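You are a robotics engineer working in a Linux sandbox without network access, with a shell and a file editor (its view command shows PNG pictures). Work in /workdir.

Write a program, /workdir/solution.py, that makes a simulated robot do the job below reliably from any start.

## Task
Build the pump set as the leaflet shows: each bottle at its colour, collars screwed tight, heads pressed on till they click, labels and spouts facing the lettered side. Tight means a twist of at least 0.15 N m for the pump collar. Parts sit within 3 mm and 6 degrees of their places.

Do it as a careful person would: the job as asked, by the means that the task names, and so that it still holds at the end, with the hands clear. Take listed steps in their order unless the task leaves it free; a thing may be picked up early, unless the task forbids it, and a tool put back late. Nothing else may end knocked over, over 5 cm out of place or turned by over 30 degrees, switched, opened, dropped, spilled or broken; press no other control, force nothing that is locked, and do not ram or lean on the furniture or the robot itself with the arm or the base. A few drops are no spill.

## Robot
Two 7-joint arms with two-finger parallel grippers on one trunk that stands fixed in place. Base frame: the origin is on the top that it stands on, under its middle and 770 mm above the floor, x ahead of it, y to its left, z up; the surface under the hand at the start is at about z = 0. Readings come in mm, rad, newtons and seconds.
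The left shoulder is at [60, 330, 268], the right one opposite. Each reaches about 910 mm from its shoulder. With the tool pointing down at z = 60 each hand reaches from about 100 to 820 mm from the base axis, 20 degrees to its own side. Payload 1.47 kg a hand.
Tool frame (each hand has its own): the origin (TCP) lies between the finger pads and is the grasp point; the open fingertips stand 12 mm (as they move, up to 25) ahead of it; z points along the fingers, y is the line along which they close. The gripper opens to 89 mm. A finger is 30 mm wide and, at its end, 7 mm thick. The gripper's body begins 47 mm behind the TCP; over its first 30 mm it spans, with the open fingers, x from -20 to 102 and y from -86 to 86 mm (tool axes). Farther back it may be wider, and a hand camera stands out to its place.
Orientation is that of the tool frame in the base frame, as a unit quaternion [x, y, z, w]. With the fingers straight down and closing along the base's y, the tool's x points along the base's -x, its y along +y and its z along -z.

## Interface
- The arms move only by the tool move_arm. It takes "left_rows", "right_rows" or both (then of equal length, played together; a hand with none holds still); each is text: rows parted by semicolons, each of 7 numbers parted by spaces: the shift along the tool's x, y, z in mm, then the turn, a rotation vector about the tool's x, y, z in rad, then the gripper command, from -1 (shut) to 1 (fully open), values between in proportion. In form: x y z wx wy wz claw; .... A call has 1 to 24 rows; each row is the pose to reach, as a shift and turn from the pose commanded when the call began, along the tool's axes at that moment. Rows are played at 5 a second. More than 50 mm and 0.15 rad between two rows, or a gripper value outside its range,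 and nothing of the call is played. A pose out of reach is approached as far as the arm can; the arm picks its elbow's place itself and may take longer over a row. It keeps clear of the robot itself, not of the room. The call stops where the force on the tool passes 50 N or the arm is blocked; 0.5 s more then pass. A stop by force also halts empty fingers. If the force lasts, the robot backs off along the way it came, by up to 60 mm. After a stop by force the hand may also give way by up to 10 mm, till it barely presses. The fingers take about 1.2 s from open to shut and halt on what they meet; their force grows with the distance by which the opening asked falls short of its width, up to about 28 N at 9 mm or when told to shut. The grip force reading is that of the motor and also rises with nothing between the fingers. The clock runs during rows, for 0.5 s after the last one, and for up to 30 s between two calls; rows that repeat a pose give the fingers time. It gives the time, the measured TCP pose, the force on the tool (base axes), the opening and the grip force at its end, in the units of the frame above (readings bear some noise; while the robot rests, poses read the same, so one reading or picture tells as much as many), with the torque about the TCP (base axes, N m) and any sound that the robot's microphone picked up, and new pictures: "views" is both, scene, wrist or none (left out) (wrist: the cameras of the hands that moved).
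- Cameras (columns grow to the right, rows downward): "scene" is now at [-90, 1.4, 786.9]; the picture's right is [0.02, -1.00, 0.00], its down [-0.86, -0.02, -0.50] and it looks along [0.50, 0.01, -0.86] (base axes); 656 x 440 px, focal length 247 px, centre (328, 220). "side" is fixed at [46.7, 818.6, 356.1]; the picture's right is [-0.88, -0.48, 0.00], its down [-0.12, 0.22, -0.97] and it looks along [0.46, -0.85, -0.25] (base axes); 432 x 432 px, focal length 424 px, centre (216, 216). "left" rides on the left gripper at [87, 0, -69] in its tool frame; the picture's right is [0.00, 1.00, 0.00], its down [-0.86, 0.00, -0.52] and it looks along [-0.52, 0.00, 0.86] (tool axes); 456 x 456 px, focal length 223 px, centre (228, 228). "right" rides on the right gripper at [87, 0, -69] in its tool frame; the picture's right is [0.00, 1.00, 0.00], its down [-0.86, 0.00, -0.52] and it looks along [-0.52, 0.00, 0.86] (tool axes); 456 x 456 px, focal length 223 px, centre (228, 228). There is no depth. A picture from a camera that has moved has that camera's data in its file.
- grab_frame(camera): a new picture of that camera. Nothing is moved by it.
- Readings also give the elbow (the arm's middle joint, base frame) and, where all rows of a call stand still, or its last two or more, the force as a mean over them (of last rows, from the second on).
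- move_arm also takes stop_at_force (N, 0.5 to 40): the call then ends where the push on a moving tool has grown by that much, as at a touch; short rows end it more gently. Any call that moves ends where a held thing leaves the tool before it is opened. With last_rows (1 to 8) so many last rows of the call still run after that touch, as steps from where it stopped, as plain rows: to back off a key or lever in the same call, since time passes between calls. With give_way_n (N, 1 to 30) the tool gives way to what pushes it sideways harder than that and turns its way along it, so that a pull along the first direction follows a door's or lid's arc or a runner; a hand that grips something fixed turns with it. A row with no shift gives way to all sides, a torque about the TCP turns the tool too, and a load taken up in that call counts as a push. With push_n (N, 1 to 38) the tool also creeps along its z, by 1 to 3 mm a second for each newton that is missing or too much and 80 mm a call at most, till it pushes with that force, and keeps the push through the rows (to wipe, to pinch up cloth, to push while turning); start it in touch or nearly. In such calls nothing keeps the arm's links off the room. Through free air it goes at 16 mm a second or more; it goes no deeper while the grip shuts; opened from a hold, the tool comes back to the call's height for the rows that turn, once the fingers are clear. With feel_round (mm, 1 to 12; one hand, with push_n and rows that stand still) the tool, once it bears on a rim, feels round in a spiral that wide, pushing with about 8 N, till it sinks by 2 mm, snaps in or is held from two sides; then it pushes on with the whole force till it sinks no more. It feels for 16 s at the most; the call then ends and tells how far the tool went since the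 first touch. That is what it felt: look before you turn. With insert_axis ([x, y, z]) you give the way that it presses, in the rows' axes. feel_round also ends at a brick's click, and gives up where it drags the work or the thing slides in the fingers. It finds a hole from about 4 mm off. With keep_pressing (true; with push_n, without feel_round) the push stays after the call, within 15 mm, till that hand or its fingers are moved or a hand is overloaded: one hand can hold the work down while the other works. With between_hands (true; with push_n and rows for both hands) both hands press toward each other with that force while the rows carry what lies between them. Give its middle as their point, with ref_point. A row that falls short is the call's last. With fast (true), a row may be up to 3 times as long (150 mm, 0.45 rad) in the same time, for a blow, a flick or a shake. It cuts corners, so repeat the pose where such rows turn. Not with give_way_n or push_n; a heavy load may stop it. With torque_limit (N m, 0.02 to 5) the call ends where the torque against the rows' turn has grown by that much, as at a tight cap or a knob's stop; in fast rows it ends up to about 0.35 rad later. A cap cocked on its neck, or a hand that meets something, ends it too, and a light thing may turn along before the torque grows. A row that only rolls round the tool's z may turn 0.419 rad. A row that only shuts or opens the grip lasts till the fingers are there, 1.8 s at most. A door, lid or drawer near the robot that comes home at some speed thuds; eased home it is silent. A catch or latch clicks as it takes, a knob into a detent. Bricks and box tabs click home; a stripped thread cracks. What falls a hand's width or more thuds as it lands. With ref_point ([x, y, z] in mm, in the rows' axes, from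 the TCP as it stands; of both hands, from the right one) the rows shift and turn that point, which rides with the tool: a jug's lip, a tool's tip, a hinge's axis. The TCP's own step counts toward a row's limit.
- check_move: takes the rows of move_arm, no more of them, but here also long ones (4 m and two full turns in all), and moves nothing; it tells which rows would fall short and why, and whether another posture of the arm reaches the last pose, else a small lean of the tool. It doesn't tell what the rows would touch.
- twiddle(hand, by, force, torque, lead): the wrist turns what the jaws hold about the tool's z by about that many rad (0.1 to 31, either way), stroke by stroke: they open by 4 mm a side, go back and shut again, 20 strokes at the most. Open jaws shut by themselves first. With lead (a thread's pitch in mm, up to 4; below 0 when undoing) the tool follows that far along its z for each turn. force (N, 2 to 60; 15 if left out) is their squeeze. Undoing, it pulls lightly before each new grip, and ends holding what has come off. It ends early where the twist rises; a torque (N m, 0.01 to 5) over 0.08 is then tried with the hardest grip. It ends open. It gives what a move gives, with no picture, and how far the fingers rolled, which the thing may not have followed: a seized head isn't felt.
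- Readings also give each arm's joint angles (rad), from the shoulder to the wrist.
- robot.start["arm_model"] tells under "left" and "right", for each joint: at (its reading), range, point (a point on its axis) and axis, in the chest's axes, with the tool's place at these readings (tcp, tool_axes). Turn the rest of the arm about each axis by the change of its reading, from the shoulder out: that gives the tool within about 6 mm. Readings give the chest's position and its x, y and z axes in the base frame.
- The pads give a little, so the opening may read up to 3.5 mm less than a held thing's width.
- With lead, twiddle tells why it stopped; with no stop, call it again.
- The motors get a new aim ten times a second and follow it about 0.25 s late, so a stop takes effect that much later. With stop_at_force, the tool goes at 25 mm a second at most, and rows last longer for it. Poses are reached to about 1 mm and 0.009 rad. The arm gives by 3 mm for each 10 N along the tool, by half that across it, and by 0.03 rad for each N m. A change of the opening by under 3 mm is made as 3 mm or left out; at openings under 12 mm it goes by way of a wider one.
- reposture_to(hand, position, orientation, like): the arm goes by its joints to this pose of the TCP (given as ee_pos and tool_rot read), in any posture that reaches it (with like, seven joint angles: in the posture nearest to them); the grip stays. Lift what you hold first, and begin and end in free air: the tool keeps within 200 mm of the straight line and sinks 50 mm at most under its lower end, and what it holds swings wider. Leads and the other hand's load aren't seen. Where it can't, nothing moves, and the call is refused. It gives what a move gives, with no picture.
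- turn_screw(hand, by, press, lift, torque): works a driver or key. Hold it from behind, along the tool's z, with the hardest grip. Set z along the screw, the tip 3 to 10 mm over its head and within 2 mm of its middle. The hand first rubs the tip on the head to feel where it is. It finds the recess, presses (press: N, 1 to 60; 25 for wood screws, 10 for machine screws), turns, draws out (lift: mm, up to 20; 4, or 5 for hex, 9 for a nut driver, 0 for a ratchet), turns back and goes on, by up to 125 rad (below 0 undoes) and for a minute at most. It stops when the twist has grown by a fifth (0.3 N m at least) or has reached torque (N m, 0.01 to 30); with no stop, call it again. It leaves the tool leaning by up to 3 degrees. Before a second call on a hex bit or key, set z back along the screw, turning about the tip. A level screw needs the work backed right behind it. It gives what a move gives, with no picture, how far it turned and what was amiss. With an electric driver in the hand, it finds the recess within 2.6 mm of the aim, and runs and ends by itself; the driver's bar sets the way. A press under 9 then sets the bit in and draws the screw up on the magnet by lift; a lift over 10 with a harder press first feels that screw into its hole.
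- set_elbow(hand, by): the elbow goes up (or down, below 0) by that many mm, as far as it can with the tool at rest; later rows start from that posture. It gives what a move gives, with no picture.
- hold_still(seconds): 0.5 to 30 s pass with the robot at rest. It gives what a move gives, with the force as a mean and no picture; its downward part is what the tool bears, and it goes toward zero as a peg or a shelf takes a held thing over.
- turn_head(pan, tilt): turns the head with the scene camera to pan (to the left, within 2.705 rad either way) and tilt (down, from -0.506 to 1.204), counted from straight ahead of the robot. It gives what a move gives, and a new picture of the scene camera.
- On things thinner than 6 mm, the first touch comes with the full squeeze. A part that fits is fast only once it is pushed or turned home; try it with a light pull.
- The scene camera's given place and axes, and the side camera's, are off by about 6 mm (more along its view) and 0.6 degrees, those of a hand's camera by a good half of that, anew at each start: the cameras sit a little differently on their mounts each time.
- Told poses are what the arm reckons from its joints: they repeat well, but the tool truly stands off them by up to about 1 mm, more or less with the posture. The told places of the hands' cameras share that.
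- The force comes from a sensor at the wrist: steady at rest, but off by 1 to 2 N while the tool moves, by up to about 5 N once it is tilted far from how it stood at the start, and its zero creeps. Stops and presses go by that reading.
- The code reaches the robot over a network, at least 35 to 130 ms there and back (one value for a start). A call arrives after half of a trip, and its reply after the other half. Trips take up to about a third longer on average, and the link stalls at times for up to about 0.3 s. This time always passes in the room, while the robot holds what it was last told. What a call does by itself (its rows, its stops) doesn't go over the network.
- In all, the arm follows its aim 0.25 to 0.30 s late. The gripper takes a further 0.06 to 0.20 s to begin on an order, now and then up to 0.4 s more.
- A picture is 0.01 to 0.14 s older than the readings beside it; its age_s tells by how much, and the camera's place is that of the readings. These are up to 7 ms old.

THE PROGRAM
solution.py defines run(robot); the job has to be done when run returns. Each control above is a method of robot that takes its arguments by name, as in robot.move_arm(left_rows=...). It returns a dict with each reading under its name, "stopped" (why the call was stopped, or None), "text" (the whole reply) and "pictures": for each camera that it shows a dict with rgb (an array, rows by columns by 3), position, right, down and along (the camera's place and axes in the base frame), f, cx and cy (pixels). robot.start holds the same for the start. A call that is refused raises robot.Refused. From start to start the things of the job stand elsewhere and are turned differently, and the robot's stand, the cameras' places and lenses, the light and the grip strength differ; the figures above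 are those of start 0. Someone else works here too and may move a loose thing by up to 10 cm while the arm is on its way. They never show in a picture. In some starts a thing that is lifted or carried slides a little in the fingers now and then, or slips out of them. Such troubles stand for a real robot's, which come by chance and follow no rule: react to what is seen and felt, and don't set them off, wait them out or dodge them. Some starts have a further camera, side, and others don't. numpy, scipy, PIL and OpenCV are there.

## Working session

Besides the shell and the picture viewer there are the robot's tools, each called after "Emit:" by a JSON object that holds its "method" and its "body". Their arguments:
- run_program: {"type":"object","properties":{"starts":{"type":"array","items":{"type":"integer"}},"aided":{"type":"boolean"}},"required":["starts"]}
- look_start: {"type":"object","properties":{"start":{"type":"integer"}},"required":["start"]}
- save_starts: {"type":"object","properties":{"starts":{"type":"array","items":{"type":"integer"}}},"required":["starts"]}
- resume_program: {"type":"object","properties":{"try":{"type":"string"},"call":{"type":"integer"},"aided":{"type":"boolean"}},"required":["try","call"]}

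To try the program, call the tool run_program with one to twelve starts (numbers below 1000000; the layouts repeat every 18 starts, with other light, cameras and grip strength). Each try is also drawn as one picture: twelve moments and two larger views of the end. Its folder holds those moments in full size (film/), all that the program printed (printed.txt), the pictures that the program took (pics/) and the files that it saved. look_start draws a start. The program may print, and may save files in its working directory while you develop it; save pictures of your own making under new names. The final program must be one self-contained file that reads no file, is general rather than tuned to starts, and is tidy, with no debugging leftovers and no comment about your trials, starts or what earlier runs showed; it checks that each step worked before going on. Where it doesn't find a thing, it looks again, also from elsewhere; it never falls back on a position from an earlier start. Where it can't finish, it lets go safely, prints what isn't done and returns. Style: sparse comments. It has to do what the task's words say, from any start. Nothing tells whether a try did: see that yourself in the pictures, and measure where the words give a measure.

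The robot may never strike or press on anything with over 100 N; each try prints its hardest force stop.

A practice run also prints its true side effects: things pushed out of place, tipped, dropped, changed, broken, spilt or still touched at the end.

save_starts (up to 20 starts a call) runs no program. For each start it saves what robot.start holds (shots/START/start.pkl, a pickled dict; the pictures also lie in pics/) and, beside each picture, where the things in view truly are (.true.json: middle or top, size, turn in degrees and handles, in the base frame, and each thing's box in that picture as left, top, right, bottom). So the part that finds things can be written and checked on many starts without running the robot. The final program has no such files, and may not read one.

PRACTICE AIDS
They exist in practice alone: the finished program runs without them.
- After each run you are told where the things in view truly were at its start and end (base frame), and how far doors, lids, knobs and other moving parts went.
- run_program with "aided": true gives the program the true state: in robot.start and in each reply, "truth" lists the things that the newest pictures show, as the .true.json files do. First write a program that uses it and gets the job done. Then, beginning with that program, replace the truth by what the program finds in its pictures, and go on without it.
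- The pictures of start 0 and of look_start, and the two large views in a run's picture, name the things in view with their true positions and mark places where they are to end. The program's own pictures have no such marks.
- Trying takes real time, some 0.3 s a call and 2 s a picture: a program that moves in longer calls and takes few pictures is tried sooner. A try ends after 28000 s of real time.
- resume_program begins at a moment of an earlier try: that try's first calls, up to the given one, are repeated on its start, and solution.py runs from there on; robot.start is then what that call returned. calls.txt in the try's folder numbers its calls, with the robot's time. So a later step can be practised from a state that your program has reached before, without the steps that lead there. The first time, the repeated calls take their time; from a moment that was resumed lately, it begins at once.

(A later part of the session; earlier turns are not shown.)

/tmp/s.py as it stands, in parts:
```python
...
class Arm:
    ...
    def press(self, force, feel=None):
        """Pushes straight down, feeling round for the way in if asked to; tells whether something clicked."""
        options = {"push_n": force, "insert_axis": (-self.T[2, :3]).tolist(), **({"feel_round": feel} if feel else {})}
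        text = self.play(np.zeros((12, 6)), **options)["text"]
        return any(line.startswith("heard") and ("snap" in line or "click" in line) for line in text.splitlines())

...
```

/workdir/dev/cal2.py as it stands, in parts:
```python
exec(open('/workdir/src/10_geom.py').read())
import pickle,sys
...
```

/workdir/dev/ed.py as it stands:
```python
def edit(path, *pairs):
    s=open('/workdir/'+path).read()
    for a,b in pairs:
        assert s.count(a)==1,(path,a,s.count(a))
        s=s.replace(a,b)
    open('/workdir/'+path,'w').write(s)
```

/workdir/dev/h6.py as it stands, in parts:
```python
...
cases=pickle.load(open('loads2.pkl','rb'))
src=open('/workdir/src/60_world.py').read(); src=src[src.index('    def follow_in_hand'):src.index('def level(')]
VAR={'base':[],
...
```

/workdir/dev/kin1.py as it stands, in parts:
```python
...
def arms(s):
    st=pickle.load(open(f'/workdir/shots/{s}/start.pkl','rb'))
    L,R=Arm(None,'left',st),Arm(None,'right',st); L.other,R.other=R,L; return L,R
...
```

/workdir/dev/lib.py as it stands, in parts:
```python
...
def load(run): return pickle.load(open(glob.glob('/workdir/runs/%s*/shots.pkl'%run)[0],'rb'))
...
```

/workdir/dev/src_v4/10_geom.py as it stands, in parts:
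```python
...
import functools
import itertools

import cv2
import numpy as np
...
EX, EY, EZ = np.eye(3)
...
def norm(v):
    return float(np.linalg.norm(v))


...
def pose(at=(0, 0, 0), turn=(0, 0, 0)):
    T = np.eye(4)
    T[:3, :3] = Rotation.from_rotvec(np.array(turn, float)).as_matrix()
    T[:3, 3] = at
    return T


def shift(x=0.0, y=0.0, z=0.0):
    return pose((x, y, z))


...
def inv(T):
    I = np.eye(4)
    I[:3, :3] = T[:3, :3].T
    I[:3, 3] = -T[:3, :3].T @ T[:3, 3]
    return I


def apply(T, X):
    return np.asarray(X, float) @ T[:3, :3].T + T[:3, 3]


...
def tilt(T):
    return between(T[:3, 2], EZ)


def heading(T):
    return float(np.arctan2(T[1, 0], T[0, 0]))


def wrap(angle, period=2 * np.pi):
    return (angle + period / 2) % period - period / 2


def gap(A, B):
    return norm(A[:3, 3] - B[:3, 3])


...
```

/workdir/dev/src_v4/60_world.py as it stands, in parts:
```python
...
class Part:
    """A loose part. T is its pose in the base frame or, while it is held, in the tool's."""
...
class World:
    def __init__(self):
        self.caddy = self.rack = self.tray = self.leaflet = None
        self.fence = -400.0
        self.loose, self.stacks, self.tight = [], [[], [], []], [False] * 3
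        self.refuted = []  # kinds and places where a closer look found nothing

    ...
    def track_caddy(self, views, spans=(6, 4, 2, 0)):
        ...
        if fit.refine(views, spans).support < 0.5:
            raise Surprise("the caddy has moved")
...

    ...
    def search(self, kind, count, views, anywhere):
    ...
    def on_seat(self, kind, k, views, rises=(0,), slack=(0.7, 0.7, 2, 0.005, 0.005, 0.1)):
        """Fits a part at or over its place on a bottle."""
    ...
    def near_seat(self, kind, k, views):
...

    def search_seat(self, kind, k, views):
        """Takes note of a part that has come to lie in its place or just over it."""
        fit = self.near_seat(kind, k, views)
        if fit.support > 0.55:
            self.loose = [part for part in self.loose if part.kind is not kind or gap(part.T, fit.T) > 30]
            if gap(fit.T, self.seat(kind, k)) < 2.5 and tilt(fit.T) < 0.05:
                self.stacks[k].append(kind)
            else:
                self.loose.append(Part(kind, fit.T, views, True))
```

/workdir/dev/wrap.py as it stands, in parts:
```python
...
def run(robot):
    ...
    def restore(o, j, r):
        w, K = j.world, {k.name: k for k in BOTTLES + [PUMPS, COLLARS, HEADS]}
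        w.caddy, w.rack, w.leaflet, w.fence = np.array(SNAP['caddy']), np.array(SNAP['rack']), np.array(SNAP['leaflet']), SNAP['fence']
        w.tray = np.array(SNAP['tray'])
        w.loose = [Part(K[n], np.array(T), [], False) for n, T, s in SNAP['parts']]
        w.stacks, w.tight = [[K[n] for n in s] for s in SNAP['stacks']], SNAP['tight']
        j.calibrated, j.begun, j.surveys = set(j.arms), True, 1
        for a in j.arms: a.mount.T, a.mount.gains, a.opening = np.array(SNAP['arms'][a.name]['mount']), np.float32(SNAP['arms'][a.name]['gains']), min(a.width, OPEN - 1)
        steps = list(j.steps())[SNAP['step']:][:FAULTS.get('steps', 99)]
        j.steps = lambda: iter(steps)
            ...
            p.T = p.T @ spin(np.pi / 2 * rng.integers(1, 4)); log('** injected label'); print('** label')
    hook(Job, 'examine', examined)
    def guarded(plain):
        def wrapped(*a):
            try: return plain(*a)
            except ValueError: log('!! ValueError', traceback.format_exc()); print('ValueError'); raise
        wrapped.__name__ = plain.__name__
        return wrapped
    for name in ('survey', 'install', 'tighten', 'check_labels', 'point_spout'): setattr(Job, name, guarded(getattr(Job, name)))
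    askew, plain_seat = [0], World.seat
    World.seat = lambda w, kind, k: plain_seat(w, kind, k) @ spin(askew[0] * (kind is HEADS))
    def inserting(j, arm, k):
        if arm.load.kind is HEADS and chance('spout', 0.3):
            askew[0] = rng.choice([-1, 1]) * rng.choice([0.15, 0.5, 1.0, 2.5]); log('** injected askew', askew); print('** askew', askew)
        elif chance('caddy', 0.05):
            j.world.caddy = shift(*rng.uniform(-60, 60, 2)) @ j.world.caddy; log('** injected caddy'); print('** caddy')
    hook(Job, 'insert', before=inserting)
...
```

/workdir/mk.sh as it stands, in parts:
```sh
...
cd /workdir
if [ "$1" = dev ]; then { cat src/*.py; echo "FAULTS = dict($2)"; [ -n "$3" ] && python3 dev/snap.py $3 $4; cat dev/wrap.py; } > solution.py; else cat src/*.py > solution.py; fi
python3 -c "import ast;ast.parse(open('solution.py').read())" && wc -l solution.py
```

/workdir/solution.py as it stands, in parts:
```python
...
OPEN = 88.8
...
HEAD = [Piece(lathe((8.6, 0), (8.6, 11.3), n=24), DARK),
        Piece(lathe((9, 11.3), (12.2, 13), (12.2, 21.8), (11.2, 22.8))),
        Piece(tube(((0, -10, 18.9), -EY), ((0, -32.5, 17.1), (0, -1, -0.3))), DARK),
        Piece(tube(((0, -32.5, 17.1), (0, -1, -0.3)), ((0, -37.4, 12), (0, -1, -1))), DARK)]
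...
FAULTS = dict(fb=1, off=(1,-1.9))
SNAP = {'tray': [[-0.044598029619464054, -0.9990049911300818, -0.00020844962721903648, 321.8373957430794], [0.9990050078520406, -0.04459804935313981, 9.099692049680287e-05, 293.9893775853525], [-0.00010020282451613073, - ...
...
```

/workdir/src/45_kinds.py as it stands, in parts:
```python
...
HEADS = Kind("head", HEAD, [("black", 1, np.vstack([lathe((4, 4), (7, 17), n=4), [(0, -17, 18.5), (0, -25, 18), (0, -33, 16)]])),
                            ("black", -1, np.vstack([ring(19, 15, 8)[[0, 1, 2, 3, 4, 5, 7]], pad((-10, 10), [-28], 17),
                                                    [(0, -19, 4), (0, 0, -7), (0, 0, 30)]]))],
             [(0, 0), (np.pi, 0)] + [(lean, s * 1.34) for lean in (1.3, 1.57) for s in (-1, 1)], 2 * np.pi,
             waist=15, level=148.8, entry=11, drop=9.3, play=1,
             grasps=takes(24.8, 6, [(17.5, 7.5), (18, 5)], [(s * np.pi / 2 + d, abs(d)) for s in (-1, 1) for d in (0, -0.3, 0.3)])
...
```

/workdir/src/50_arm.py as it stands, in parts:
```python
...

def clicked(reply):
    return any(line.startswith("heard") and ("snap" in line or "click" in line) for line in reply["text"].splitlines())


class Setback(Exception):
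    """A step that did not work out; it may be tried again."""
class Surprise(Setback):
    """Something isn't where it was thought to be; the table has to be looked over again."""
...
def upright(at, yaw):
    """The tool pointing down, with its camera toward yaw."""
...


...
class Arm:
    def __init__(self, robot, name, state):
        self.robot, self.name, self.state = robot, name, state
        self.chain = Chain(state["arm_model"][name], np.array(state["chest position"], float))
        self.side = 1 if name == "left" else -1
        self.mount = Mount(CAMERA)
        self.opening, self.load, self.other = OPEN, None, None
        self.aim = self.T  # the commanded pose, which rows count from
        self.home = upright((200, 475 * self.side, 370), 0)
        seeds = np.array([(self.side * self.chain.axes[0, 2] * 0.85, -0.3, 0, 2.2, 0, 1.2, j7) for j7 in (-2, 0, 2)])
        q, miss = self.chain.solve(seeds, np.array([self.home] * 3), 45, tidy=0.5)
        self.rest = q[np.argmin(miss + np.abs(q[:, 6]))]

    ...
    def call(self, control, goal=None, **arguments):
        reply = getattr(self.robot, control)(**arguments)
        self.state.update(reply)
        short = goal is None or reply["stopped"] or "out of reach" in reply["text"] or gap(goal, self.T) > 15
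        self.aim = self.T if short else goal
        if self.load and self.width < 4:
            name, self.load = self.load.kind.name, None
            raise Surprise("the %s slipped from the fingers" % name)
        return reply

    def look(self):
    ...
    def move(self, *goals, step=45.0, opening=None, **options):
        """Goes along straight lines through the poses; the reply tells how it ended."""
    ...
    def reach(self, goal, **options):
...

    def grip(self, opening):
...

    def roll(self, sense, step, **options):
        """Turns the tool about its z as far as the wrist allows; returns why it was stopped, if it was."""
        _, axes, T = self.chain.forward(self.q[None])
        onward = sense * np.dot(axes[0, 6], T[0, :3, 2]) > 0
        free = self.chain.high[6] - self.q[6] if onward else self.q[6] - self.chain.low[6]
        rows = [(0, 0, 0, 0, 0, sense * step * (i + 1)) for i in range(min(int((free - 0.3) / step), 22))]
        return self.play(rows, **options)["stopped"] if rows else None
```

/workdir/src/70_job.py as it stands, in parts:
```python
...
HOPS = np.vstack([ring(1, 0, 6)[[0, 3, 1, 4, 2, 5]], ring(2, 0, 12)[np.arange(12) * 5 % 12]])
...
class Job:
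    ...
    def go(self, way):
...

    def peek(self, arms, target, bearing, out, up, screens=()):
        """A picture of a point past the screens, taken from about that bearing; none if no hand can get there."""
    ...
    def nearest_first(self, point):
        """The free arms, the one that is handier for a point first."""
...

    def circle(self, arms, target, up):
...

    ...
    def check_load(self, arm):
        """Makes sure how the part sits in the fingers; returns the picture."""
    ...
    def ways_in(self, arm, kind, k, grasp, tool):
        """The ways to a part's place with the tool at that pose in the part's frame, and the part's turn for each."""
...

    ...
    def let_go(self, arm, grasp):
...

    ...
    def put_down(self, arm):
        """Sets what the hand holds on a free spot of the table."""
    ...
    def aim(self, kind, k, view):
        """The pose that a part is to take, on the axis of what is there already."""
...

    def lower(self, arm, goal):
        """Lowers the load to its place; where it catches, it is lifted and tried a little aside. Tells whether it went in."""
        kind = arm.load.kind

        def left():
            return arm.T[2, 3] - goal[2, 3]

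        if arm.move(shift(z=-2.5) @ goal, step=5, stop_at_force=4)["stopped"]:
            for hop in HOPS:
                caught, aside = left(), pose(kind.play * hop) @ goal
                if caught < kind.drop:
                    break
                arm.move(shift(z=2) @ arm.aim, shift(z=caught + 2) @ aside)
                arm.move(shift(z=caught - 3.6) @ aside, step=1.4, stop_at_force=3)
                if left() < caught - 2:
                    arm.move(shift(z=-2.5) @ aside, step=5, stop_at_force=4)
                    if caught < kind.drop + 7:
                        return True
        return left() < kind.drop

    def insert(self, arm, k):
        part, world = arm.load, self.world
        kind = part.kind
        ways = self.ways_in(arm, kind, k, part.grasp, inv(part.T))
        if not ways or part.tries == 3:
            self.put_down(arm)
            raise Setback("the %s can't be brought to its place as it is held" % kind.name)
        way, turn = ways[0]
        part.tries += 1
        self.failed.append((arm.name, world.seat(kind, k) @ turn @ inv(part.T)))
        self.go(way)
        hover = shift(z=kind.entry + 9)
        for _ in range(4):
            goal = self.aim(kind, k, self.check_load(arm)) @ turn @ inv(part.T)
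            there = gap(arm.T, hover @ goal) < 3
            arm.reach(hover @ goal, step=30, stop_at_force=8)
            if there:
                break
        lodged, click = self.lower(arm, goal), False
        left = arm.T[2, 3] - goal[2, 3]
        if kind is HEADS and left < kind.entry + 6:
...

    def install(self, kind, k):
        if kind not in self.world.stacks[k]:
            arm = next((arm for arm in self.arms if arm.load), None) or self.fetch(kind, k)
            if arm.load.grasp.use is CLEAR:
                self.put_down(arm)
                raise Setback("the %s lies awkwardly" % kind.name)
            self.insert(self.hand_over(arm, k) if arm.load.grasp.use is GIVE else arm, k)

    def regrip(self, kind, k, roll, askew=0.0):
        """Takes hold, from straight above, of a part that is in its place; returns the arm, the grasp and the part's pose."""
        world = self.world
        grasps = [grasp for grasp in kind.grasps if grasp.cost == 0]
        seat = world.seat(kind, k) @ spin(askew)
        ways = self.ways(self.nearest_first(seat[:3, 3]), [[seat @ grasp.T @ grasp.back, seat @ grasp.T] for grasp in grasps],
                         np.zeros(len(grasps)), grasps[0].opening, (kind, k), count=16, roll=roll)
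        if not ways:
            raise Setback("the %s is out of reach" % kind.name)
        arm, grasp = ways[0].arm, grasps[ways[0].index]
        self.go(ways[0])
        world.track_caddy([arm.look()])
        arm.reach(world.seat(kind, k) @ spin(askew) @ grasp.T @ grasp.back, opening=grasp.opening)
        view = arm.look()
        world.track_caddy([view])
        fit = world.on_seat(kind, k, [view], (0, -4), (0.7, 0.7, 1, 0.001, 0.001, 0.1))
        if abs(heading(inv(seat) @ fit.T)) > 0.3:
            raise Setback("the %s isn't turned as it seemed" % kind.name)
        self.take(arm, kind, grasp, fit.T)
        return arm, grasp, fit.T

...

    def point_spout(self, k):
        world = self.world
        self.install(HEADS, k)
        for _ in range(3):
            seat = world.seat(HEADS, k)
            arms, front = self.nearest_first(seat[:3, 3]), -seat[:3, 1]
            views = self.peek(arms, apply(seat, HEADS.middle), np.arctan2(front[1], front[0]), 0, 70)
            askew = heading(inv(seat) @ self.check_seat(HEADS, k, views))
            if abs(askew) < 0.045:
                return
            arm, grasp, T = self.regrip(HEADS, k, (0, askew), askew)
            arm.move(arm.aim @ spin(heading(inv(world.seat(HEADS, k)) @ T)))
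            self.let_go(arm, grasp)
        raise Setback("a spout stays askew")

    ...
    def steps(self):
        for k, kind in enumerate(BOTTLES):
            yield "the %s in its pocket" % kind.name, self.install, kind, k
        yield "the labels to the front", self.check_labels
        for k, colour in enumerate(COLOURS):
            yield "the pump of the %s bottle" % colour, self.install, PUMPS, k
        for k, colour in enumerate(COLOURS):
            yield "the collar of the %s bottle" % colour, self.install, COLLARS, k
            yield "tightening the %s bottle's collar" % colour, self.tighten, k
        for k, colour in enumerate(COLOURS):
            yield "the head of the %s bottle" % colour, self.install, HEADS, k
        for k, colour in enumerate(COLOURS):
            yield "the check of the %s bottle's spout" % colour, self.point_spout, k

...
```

```bash
cd /workdir/dev; python3 - <<'E'
from ed import edit
edit('src/50_arm.py',
('''def clicked(reply):
    return any(line.startswith("heard") and ("snap" in line or "click" in line) for line in reply["text"].splitlines())


''',''),
('''        self.opening, self.load, self.other = OPEN, None, None
''','''        self.opening, self.load, self.other, self.clicks = OPEN, None, None, 0
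'''),
('''        self.state.update(reply)
''','''        self.state.update(reply)
        self.clicks += bool(re.search("heard.*(snap|click)", reply["text"]))
'''),
('''    def roll(self, sense''','''    def press(self, depth, wiggle=0.0):
        """Presses down in short strokes till it clicks; tells whether what it pressed on gave way.

        The arm bends aside under load, so each stroke also leads it back.
        """
        start, clicks, idle = self.T, self.clicks, self.state[self.name + "_wrist_force"][2]
        for stroke in range(18):
            x, y, sunk = (start - self.T)[:3, 3]
            push = self.state[self.name + "_wrist_force"][2] - idle
            if self.clicks > clicks or sunk > depth or push > (8 if self.load and sunk < 0.9 else 25):
                break
            turn = wiggle * (1, -1, -1, 1)[stroke % 4]
            self.move(pose(self.aim[:3, 3] + (0.7 * x, 0.7 * y, -2), turn * EZ) @ pose(-self.aim[:3, 3]) @ self.aim)
        self.move(pose(self.T[:3, 3] - start[:3, 3]) @ start)
        return self.clicks > clicks or sunk >= 0.9

    def roll(self, sense'''))
edit('src/10_geom.py',('import itertools\n','import itertools\nimport re\n'))
edit('src/45_kinds.py',('entry=11, drop=9.3, play=1,','entry=11, drop=14, play=1,'))
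edit('src/60_world.py',
('''        self.loose, self.stacks, self.tight = [], [[], [], []], [False] * 3
''','''        self.loose, self.stacks = [], [[], [], []]
        self.tight, self.snapped = [False] * 3, [False] * 3
'''),
('''    def search_seat(self, kind, k, views):''','''    def lodged(self, kind, k, T, within):
        """Whether a part at that pose is in its place. A head also counts while it is only stuck on its stem."""
        x, y, z = (T - self.seat(kind, k))[:3, 3]
        if kind is HEADS:
            return np.hypot(x, y) < within and z < kind.entry - 1.5
        return norm((x, y, z)) < within

    def search_seat(self, kind, k, views):'''),
('''            if gap(fit.T, self.seat(kind, k)) < 2.5 and tilt(fit.T) < 0.05:''','''            if self.lodged(kind, k, fit.T, 2.5) and (tilt(fit.T) < 0.05 or kind is HEADS):'''))
s=open('../src/70_job.py').read()
a=s.index('    def lower(self'); b=s.index('    def install(self')
s=s[:a]+'''    def lower(self, arm, goal):
        """Lowers the load to its place; where it catches, it is lifted and tried a little aside. Tells whether it went in."""
        kind = arm.load.kind

        def left():
            return arm.T[2, 3] - goal[2, 3]

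        arm.move(shift(z=-2.5) @ goal, step=5, stop_at_force=4)
        sunk = left() < kind.drop
        for hop in HOPS:
            if sunk and (kind is not HEADS or arm.press(left() + 3)):
                return True
            caught, aside = left(), pose(kind.play * hop) @ goal
            arm.move(shift(z=2) @ arm.aim, shift(z=caught + 2) @ aside)
            arm.move(shift(z=caught - 3.6) @ aside, step=1.4, stop_at_force=3)
            sunk = left() < caught - 1.6 or left() < kind.drop < caught
            if sunk:
                arm.move(shift(z=-2.5) @ aside, step=5, stop_at_force=4)
                sunk = min(left(), caught - 7) < kind.drop
        return sunk and kind is not HEADS

    def insert(self, arm, k):
        part, world = arm.load, self.world
        kind = part.kind
        ways = self.ways_in(arm, kind, k, part.grasp, inv(part.T))
        if not ways or part.tries == 3:
            self.put_down(arm)
            raise Setback("the %s can't be brought to its place as it is held" % kind.name)
        way, turn = ways[0]
        part.tries += 1
        self.failed.append((arm.name, world.seat(kind, k) @ turn @ inv(part.T)))
        self.go(way)
        hover, clicks = shift(z=kind.entry + 9), arm.clicks
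        for _ in range(4):
            goal = self.aim(kind, k, self.check_load(arm)) @ turn @ inv(part.T)
            there = gap(arm.T, hover @ goal) < 3
            arm.reach(hover @ goal, step=30, stop_at_force=8)
            if there:
                break
        lodged, left = self.lower(arm, goal), arm.T[2, 3] - goal[2, 3]
        if not lodged:
            arm.move(shift(z=kind.entry + 9 - min(left, kind.entry)) @ arm.aim, step=10)
            raise Setback("the %s didn't go in" % kind.name)
        if kind is HEADS:
            world.snapped[k] = arm.clicks > clicks
        elif left > 2:
            arm.move(shift(z=-left - 2.5) @ arm.aim, step=5, stop_at_force=8)
        self.let_go(arm, part.grasp)
        world.stacks[k].append(kind)
        self.check_seat(kind, k, [arm.look()])
        self.failed.pop()

    def check_seat(self, kind, k, views):
        """Makes sure that the part stayed in its place; returns its pose."""
        world = self.world
        if views:
            world.track_caddy(views)
        seat, fit = world.seat(kind, k), world.on_seat(kind, k, views)
        if fit.support < 0.5 or gap(fit.T, seat) > 3:
            views = views + self.circle(self.nearest_first(seat[:3, 3]), apply(seat, kind.middle), 100)
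            fit = world.near_seat(kind, k, views)
            if fit.support < 0.3 or not world.lodged(kind, k, fit.T, 4.5):
                world.stacks[k].pop()
                world.snapped[k] = False
                if fit.support < 0.5:
                    raise Surprise("the %s isn't in its place" % kind.name)
                world.loose.append(Part(kind, fit.T, views, True))
                raise Setback("the %s sits too high" % kind.name)
        return fit.T

'''+s[b:]
s=s.replace('''    def regrip(self, kind, k, roll, askew=0.0):
        """Takes hold, from straight above, of a part that is in its place; returns the arm, the grasp and the part's pose."""
''','''    def regrip(self, kind, k, roll, askew=0.0, rises=(0, -4)):
        """Takes hold, from straight above, of a part that is in its place; returns the arm, the grasp and the part's pose."""
''').replace('world.on_seat(kind, k, [view], (0, -4), (0.7','world.on_seat(kind, k, [view], rises, (0.7')
s=s.replace('''    def point_spout(self, k):
        world = self.world
        self.install(HEADS, k)
''','''    def fit_head(self, k):
        """Puts a head on. One that hasn't clicked is wiggled straight, and then pressed with the shut fingers."""
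        world = self.world
        self.install(HEADS, k)
        if world.snapped[k]:
            return
        seat, T = world.seat(HEADS, k), self.check_seat(HEADS, k, [])
        rise = T[2, 3] - seat[2, 3]
        arm, grasp, _ = self.regrip(HEADS, k, (-0.2, 0.2), heading(inv(seat) @ T), [rise])
        clicks = arm.clicks
        arm.press(rise + 3, wiggle=0.13)
        self.let_go(arm, grasp)
        if arm.clicks == clicks:
            top = upright(apply(seat, (0, 0, HEAD[1].points[:, 2].max() + reach(0))), heading(arm.T))
            arm.move(shift(z=25) @ top, opening=0)
            arm.move(top, step=2, stop_at_force=3)
            arm.press(rise + 3)
            arm.move(shift(z=25) @ top)
            arm.grip(40)
        if arm.clicks == clicks and gap(self.check_seat(HEADS, k, []), seat) > 2.5:
            raise Setback("a head doesn't click")
        world.snapped[k] = True

    def point_spout(self, k):
        world = self.world
        self.fit_head(k)
''').replace('''colour, self.install, HEADS, k''','''colour, self.fit_head, k''')
open('../src/70_job.py','w').write(s)
edit('dev/wrap.py',("'check_labels', 'point_spout')","'check_labels', 'point_spout', 'fit_head')"),
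("w.stacks, w.tight = [[K[n] for n in s] for s in SNAP['stacks']], SNAP['tight']","w.stacks, w.tight = [[K[n] for n in s] for s in SNAP['stacks']], SNAP['tight']; w.snapped = [len(s) == 4 for s in w.stacks]"))
E
cat > x_press.py <<'E'


def plain_run(robot):
    job = Job(robot); arm = job.arms[1]; w = job.world; arm.opening = 0; job.stale = False
    def truth(tag):
        arm.look()
        things = robot.truth['things'] if isinstance(robot.truth, dict) else robot.truth
        print(tag, [(t['name'][-6:], t['centre'], t['yaw'], t['tilt']) for t in things if norm(np.array(t['centre'][:2]) - (278, 48)) < 25 and 'caddy' not in t['name']])
    goal = shift(z=-20) @ arm.T
    grasp = [g for g in HEADS.grasps if g.cost == 0][0]
    if FAULTS['mode'] == 'wedge':
        arm.move(shift(z=-2.5) @ goal, step=5, stop_at_force=4); left = arm.T[2, 3] - goal[2, 3]
        arm.move(shift(z=-left - 8) @ arm.aim, step=2, stop_at_force=26); arm.move(arm.T)
        job.let_go(arm, grasp); truth('first press')
        if FAULTS.get('both'):
            goal = upright(apply(w.seat(HEADS, 1), (0, 0, HEAD[1].points[:, 2].max() + reach(0))), heading(arm.T))
            arm.move(shift(z=25) @ goal, opening=0); arm.move(shift(z=-10) @ goal, step=2, stop_at_force=32); arm.move(shift(z=25) @ goal); arm.grip(40); truth('second')
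        w.stacks[1].append(HEADS); w.loose = []
    else:
        arm.load = Part(HEADS, inv(grasp.T), [], True); arm.load.grasp = grasp
        print('lower', job.lower(arm, shift(*FAULTS.get('off', (0, 0))) @ goal), arm.clicks); w.snapped[1] = arm.clicks > 0
        job.let_go(arm, grasp); truth('after'); w.stacks[1].append(HEADS); w.loose = []
    for _ in range(2):
        try: job.fit_head(1); break
        except Setback: pass
    job.peek([arm], apply(w.seat(HEADS, 1), HEADS.middle), 0, 0, 100); truth('end'); print(w.snapped)
E
cd ..; ./mk.sh dev "mode='wedge', both=1" 038_start201 359; cat dev/x_press.py >> solution.py
```

```text
2082 solution.py
```

Emit:
{"method": "resume_program", "body": {"try": "038_start201", "call": 380, "aided": true}}

```text
start 201: the program ran to its end; ended at 682 s after 45 calls; force stops 0; side effects: none; picture: runs/041_start201/film.png
truly, at the start (base frame, mm): pump caddy middle [276.0, 51.0, 20.0], turned 38.0 degrees; teal pump bottle middle [315.0, 329.0, 64.0], turned 24.0 degrees; dip tube pump middle [411.0, -177.0, 81.0], turned -85.0 degrees; purple pump bottle middle [440.0, 299.0, 64.0], turned -111.0 degrees; dip tube pump middle [417.0, -239.0, 81.0], turned -85.0 degrees; orange pump bottle middle [197.0, 219.0, 61.0], turned 131.0 degrees; dip tube pump middle [423.0, -301.0, 81.0], turned -85.0 degrees; pump collar middle [360.0, -172.0, 18.0], turned 122.0 degrees; pump head middle [189.0, -164.0, 19.0], turned -129.0 degrees; pump collar middle [337.0, -266.0, 18.0], turned -19.0 degrees; pump head middle [282.0, -235.0, 19.0], turned 1.0 degrees; pump collar middle [329.0, -362.0, 15.0], turned 145.0 degrees; pump head middle [229.0, -333.0, 19.0], turned -127.0 degrees; pump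 parts rack middle [328.0, -248.0, 56.0], turned -85.0 degrees; leaflet middle [633.0, 132.0, 133.0], turned -76.0 degrees; hair roller middle [300.0, -604.0, 133.0], turned 180.0 degrees
truly, at the end (base frame, mm): pump caddy middle [276.0, 51.0, 20.0], turned 38.0 degrees; teal pump bottle middle [218.0, 6.0, 68.0], turned 39.0 degrees; dip tube pump middle [217.0, 6.0, 93.0], turned -21.0 degrees; purple pump bottle middle [277.0, 51.0, 68.0], turned 38.0 degrees; dip tube pump middle [277.0, 51.0, 93.0], turned -23.0 degrees; orange pump bottle middle [335.0, 96.0, 68.0], turned 39.0 degrees; dip tube pump middle [335.0, 96.0, 93.0], turned -17.0 degrees; pump collar middle [277.0, 51.0, 120.0], turned -126.0 degrees; pump head middle [287.0, 45.0, 169.0], turned 39.0 degrees; pump collar middle [218.0, 6.0, 120.0], turned -85.0 degrees; pump head middle [281.0, -236.0, 19.0], turned 1.0 degrees; pump collar middle [335.0, 96.0, 120.0], turned 157.0 degrees; pump head middle [226.0, -5.0, 160.0], turned 38.0 degrees; bottle board middle [322.0, 291.0, 4.0], turned -88.0 degrees; pump parts rack middle [327.0, -248.0, 56.0], turned -84.0 degrees; leaflet middle [633.0, 132.0, 133.0], turned -76.0 degrees
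first press [('bottle', [277.0, 51.0, 68.0], 38.0, 0), ('e pump', [277.0, 51.0, 93.0], -23.0, 0), ('collar', [277.0, 51.0, 120.0], -126.0, 0), ('p head', [284.0, 47.0, 175.0], 34.0, 29)]
second [('bottle', [277.0, 51.0, 68.0], 38.0, 0), ('e pump', [277.0, 51.0, 93.0], -23.0, 0), ('collar', [277.0, 51.0, 120.0], -126.0, 0), ('p head', [287.0, 45.0, 169.0], 39.0, 24)]
[658] the head isn't turned as it seemed
[675] the head isn't turned as it seemed
end [('bottle', [277.0, 51.0, 68.0], 38.0, 0), ('e pump', [277.0, 51.0, 93.0], -23.0, 0), ('collar', [277.0, 51.0, 120.0], -126.0, 0), ('p head', [287.0, 45.0, 169.0], 39.0, 24)]
[True, False, False]
```

```bash
cd /workdir; grep -v "shot\|repo\|(sup\|peek" runs/041_start201/log.txt | cut -c1-170 | head -70
```

```text
  #1 [625.8] r move plain_run p[274.9, 55.4, 194.2] w24.0 F[-1, 1, 0] {'stop_at_force': 4} stopped in row 5 (right hand): the force on the tool changed by as much as was 
  #2 [628.2] r move plain_run p[274.9, 59.4, 190.2] w24.3 F[-3, 1, 18] {'stop_at_force': 26} 
   OFF by [ 0.  4. 13.]
  #3 [629.2] r move plain_run p[274.7, 59.2, 190.4] w24.3 F[-1, 0, 0]  
  #4 [630.4] r move grip<let_go<plain_run p[274.5, 59.3, 190.4] w36.9 F[-1, 0, 0]  
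  #5 [631.9] r move let_go<plain_run p[274.2, 58.2, 235.7] w36.9 F[0, 1, 0]  
  #7 [633.3] r move plain_run p[275.7, 49.7, 221.3] w0.0 F[0, 1, 0]  
  #8 [637.5] r move plain_run p[278.8, 54.4, 205.2] w0.0 F[-2, -4, 29] {'stop_at_force': 32} 
   OFF by [ 2.8  3.9 19.3]
  #9 [638.3] r move plain_run p[273.8, 47.1, 205.0] w0.0 F[0, 0, 5]  
   OFF by [ -2.2  -3.4 -15.9]
  #10 [640.1] r move grip<plain_run p[273.9, 46.7, 205.0] w39.9 F[0, 0, 0]  
 on_seat head 1 sup 0.00 n 0 off [0. 0. 0.] [284.5  39.6 160.2] err [-2.5 -5.4 -8.8] yaw 37.8/39.0 tilt 0.1/24.0
   OFF by [-0.5 -0.9 -3.4]
 on_seat head 1 sup 0.35 n 213 off [1.5 0.8 6.2] [285.6  41.6 166.6] err [-1.4 -3.4 -2.4] yaw 36.9/39.0 tilt 3.9/24.0
 caddy [275.7  50.3  20. ] err [-0.3 -0.7  0. ] yaw 37.8/38.0 tilt 0.1/0.0
  #25 [658.4] r move reach<regrip<fit_head<plain_run p[275.6, 50.6, 229.5] w36.9 F[-1, 1, 0]  
 caddy [275.7  50.3  20. ] err [-0.3 -0.7  0. ] yaw 37.8/38.0 tilt 0.1/0.0
 on_seat head 1 sup 0.25 n 80 off [-0.1  0.   6.2] [264.4  58.8 166.4] err [-22.6  13.8  -2.6] yaw -126.7/39.0 tilt 0.1/24.0
!! Setback ("the head isn't turned as it seemed",) regrip<fit_head<plain_run
 on_seat head 1 sup 0.00 n 0 off [0. 0. 0.] [284.1  39.6 160.2] err [-2.9 -5.4 -8.8] yaw 37.8/39.0 tilt 0.1/24.0
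 on_seat head 1 sup 0.39 n 209 off [2.9 0.7 2.7] [287.7  44.2 163.5] err [ 0.7 -0.8 -5.5] yaw 48.5/39.0 tilt 2.6/24.0
 caddy [275.7  50.6  20. ] err [-0.3 -0.4 -0. ] yaw 37.8/38.0 tilt 0.1/0.0
  #39 [675.8] r move reach<regrip<fit_head<plain_run p[275.8, 51.2, 229.4] w36.9 F[-1, 1, 0]  
 caddy [275.7  50.6  19.9] err [-0.3 -0.4 -0.1] yaw 37.8/38.0 tilt 0.1/0.0
 on_seat head 1 sup 0.28 n 76 off [ 0.1 -0.2  2.9] [269.6  63.3 163. ] err [-17.4  18.3  -6. ] yaw -153.8/39.0 tilt 0.1/24.0
!! Setback ("the head isn't turned as it seemed",) regrip<fit_head<plain_run
end t 682 cpu 7 move errors [ 0.57 14.17 19.24]
```

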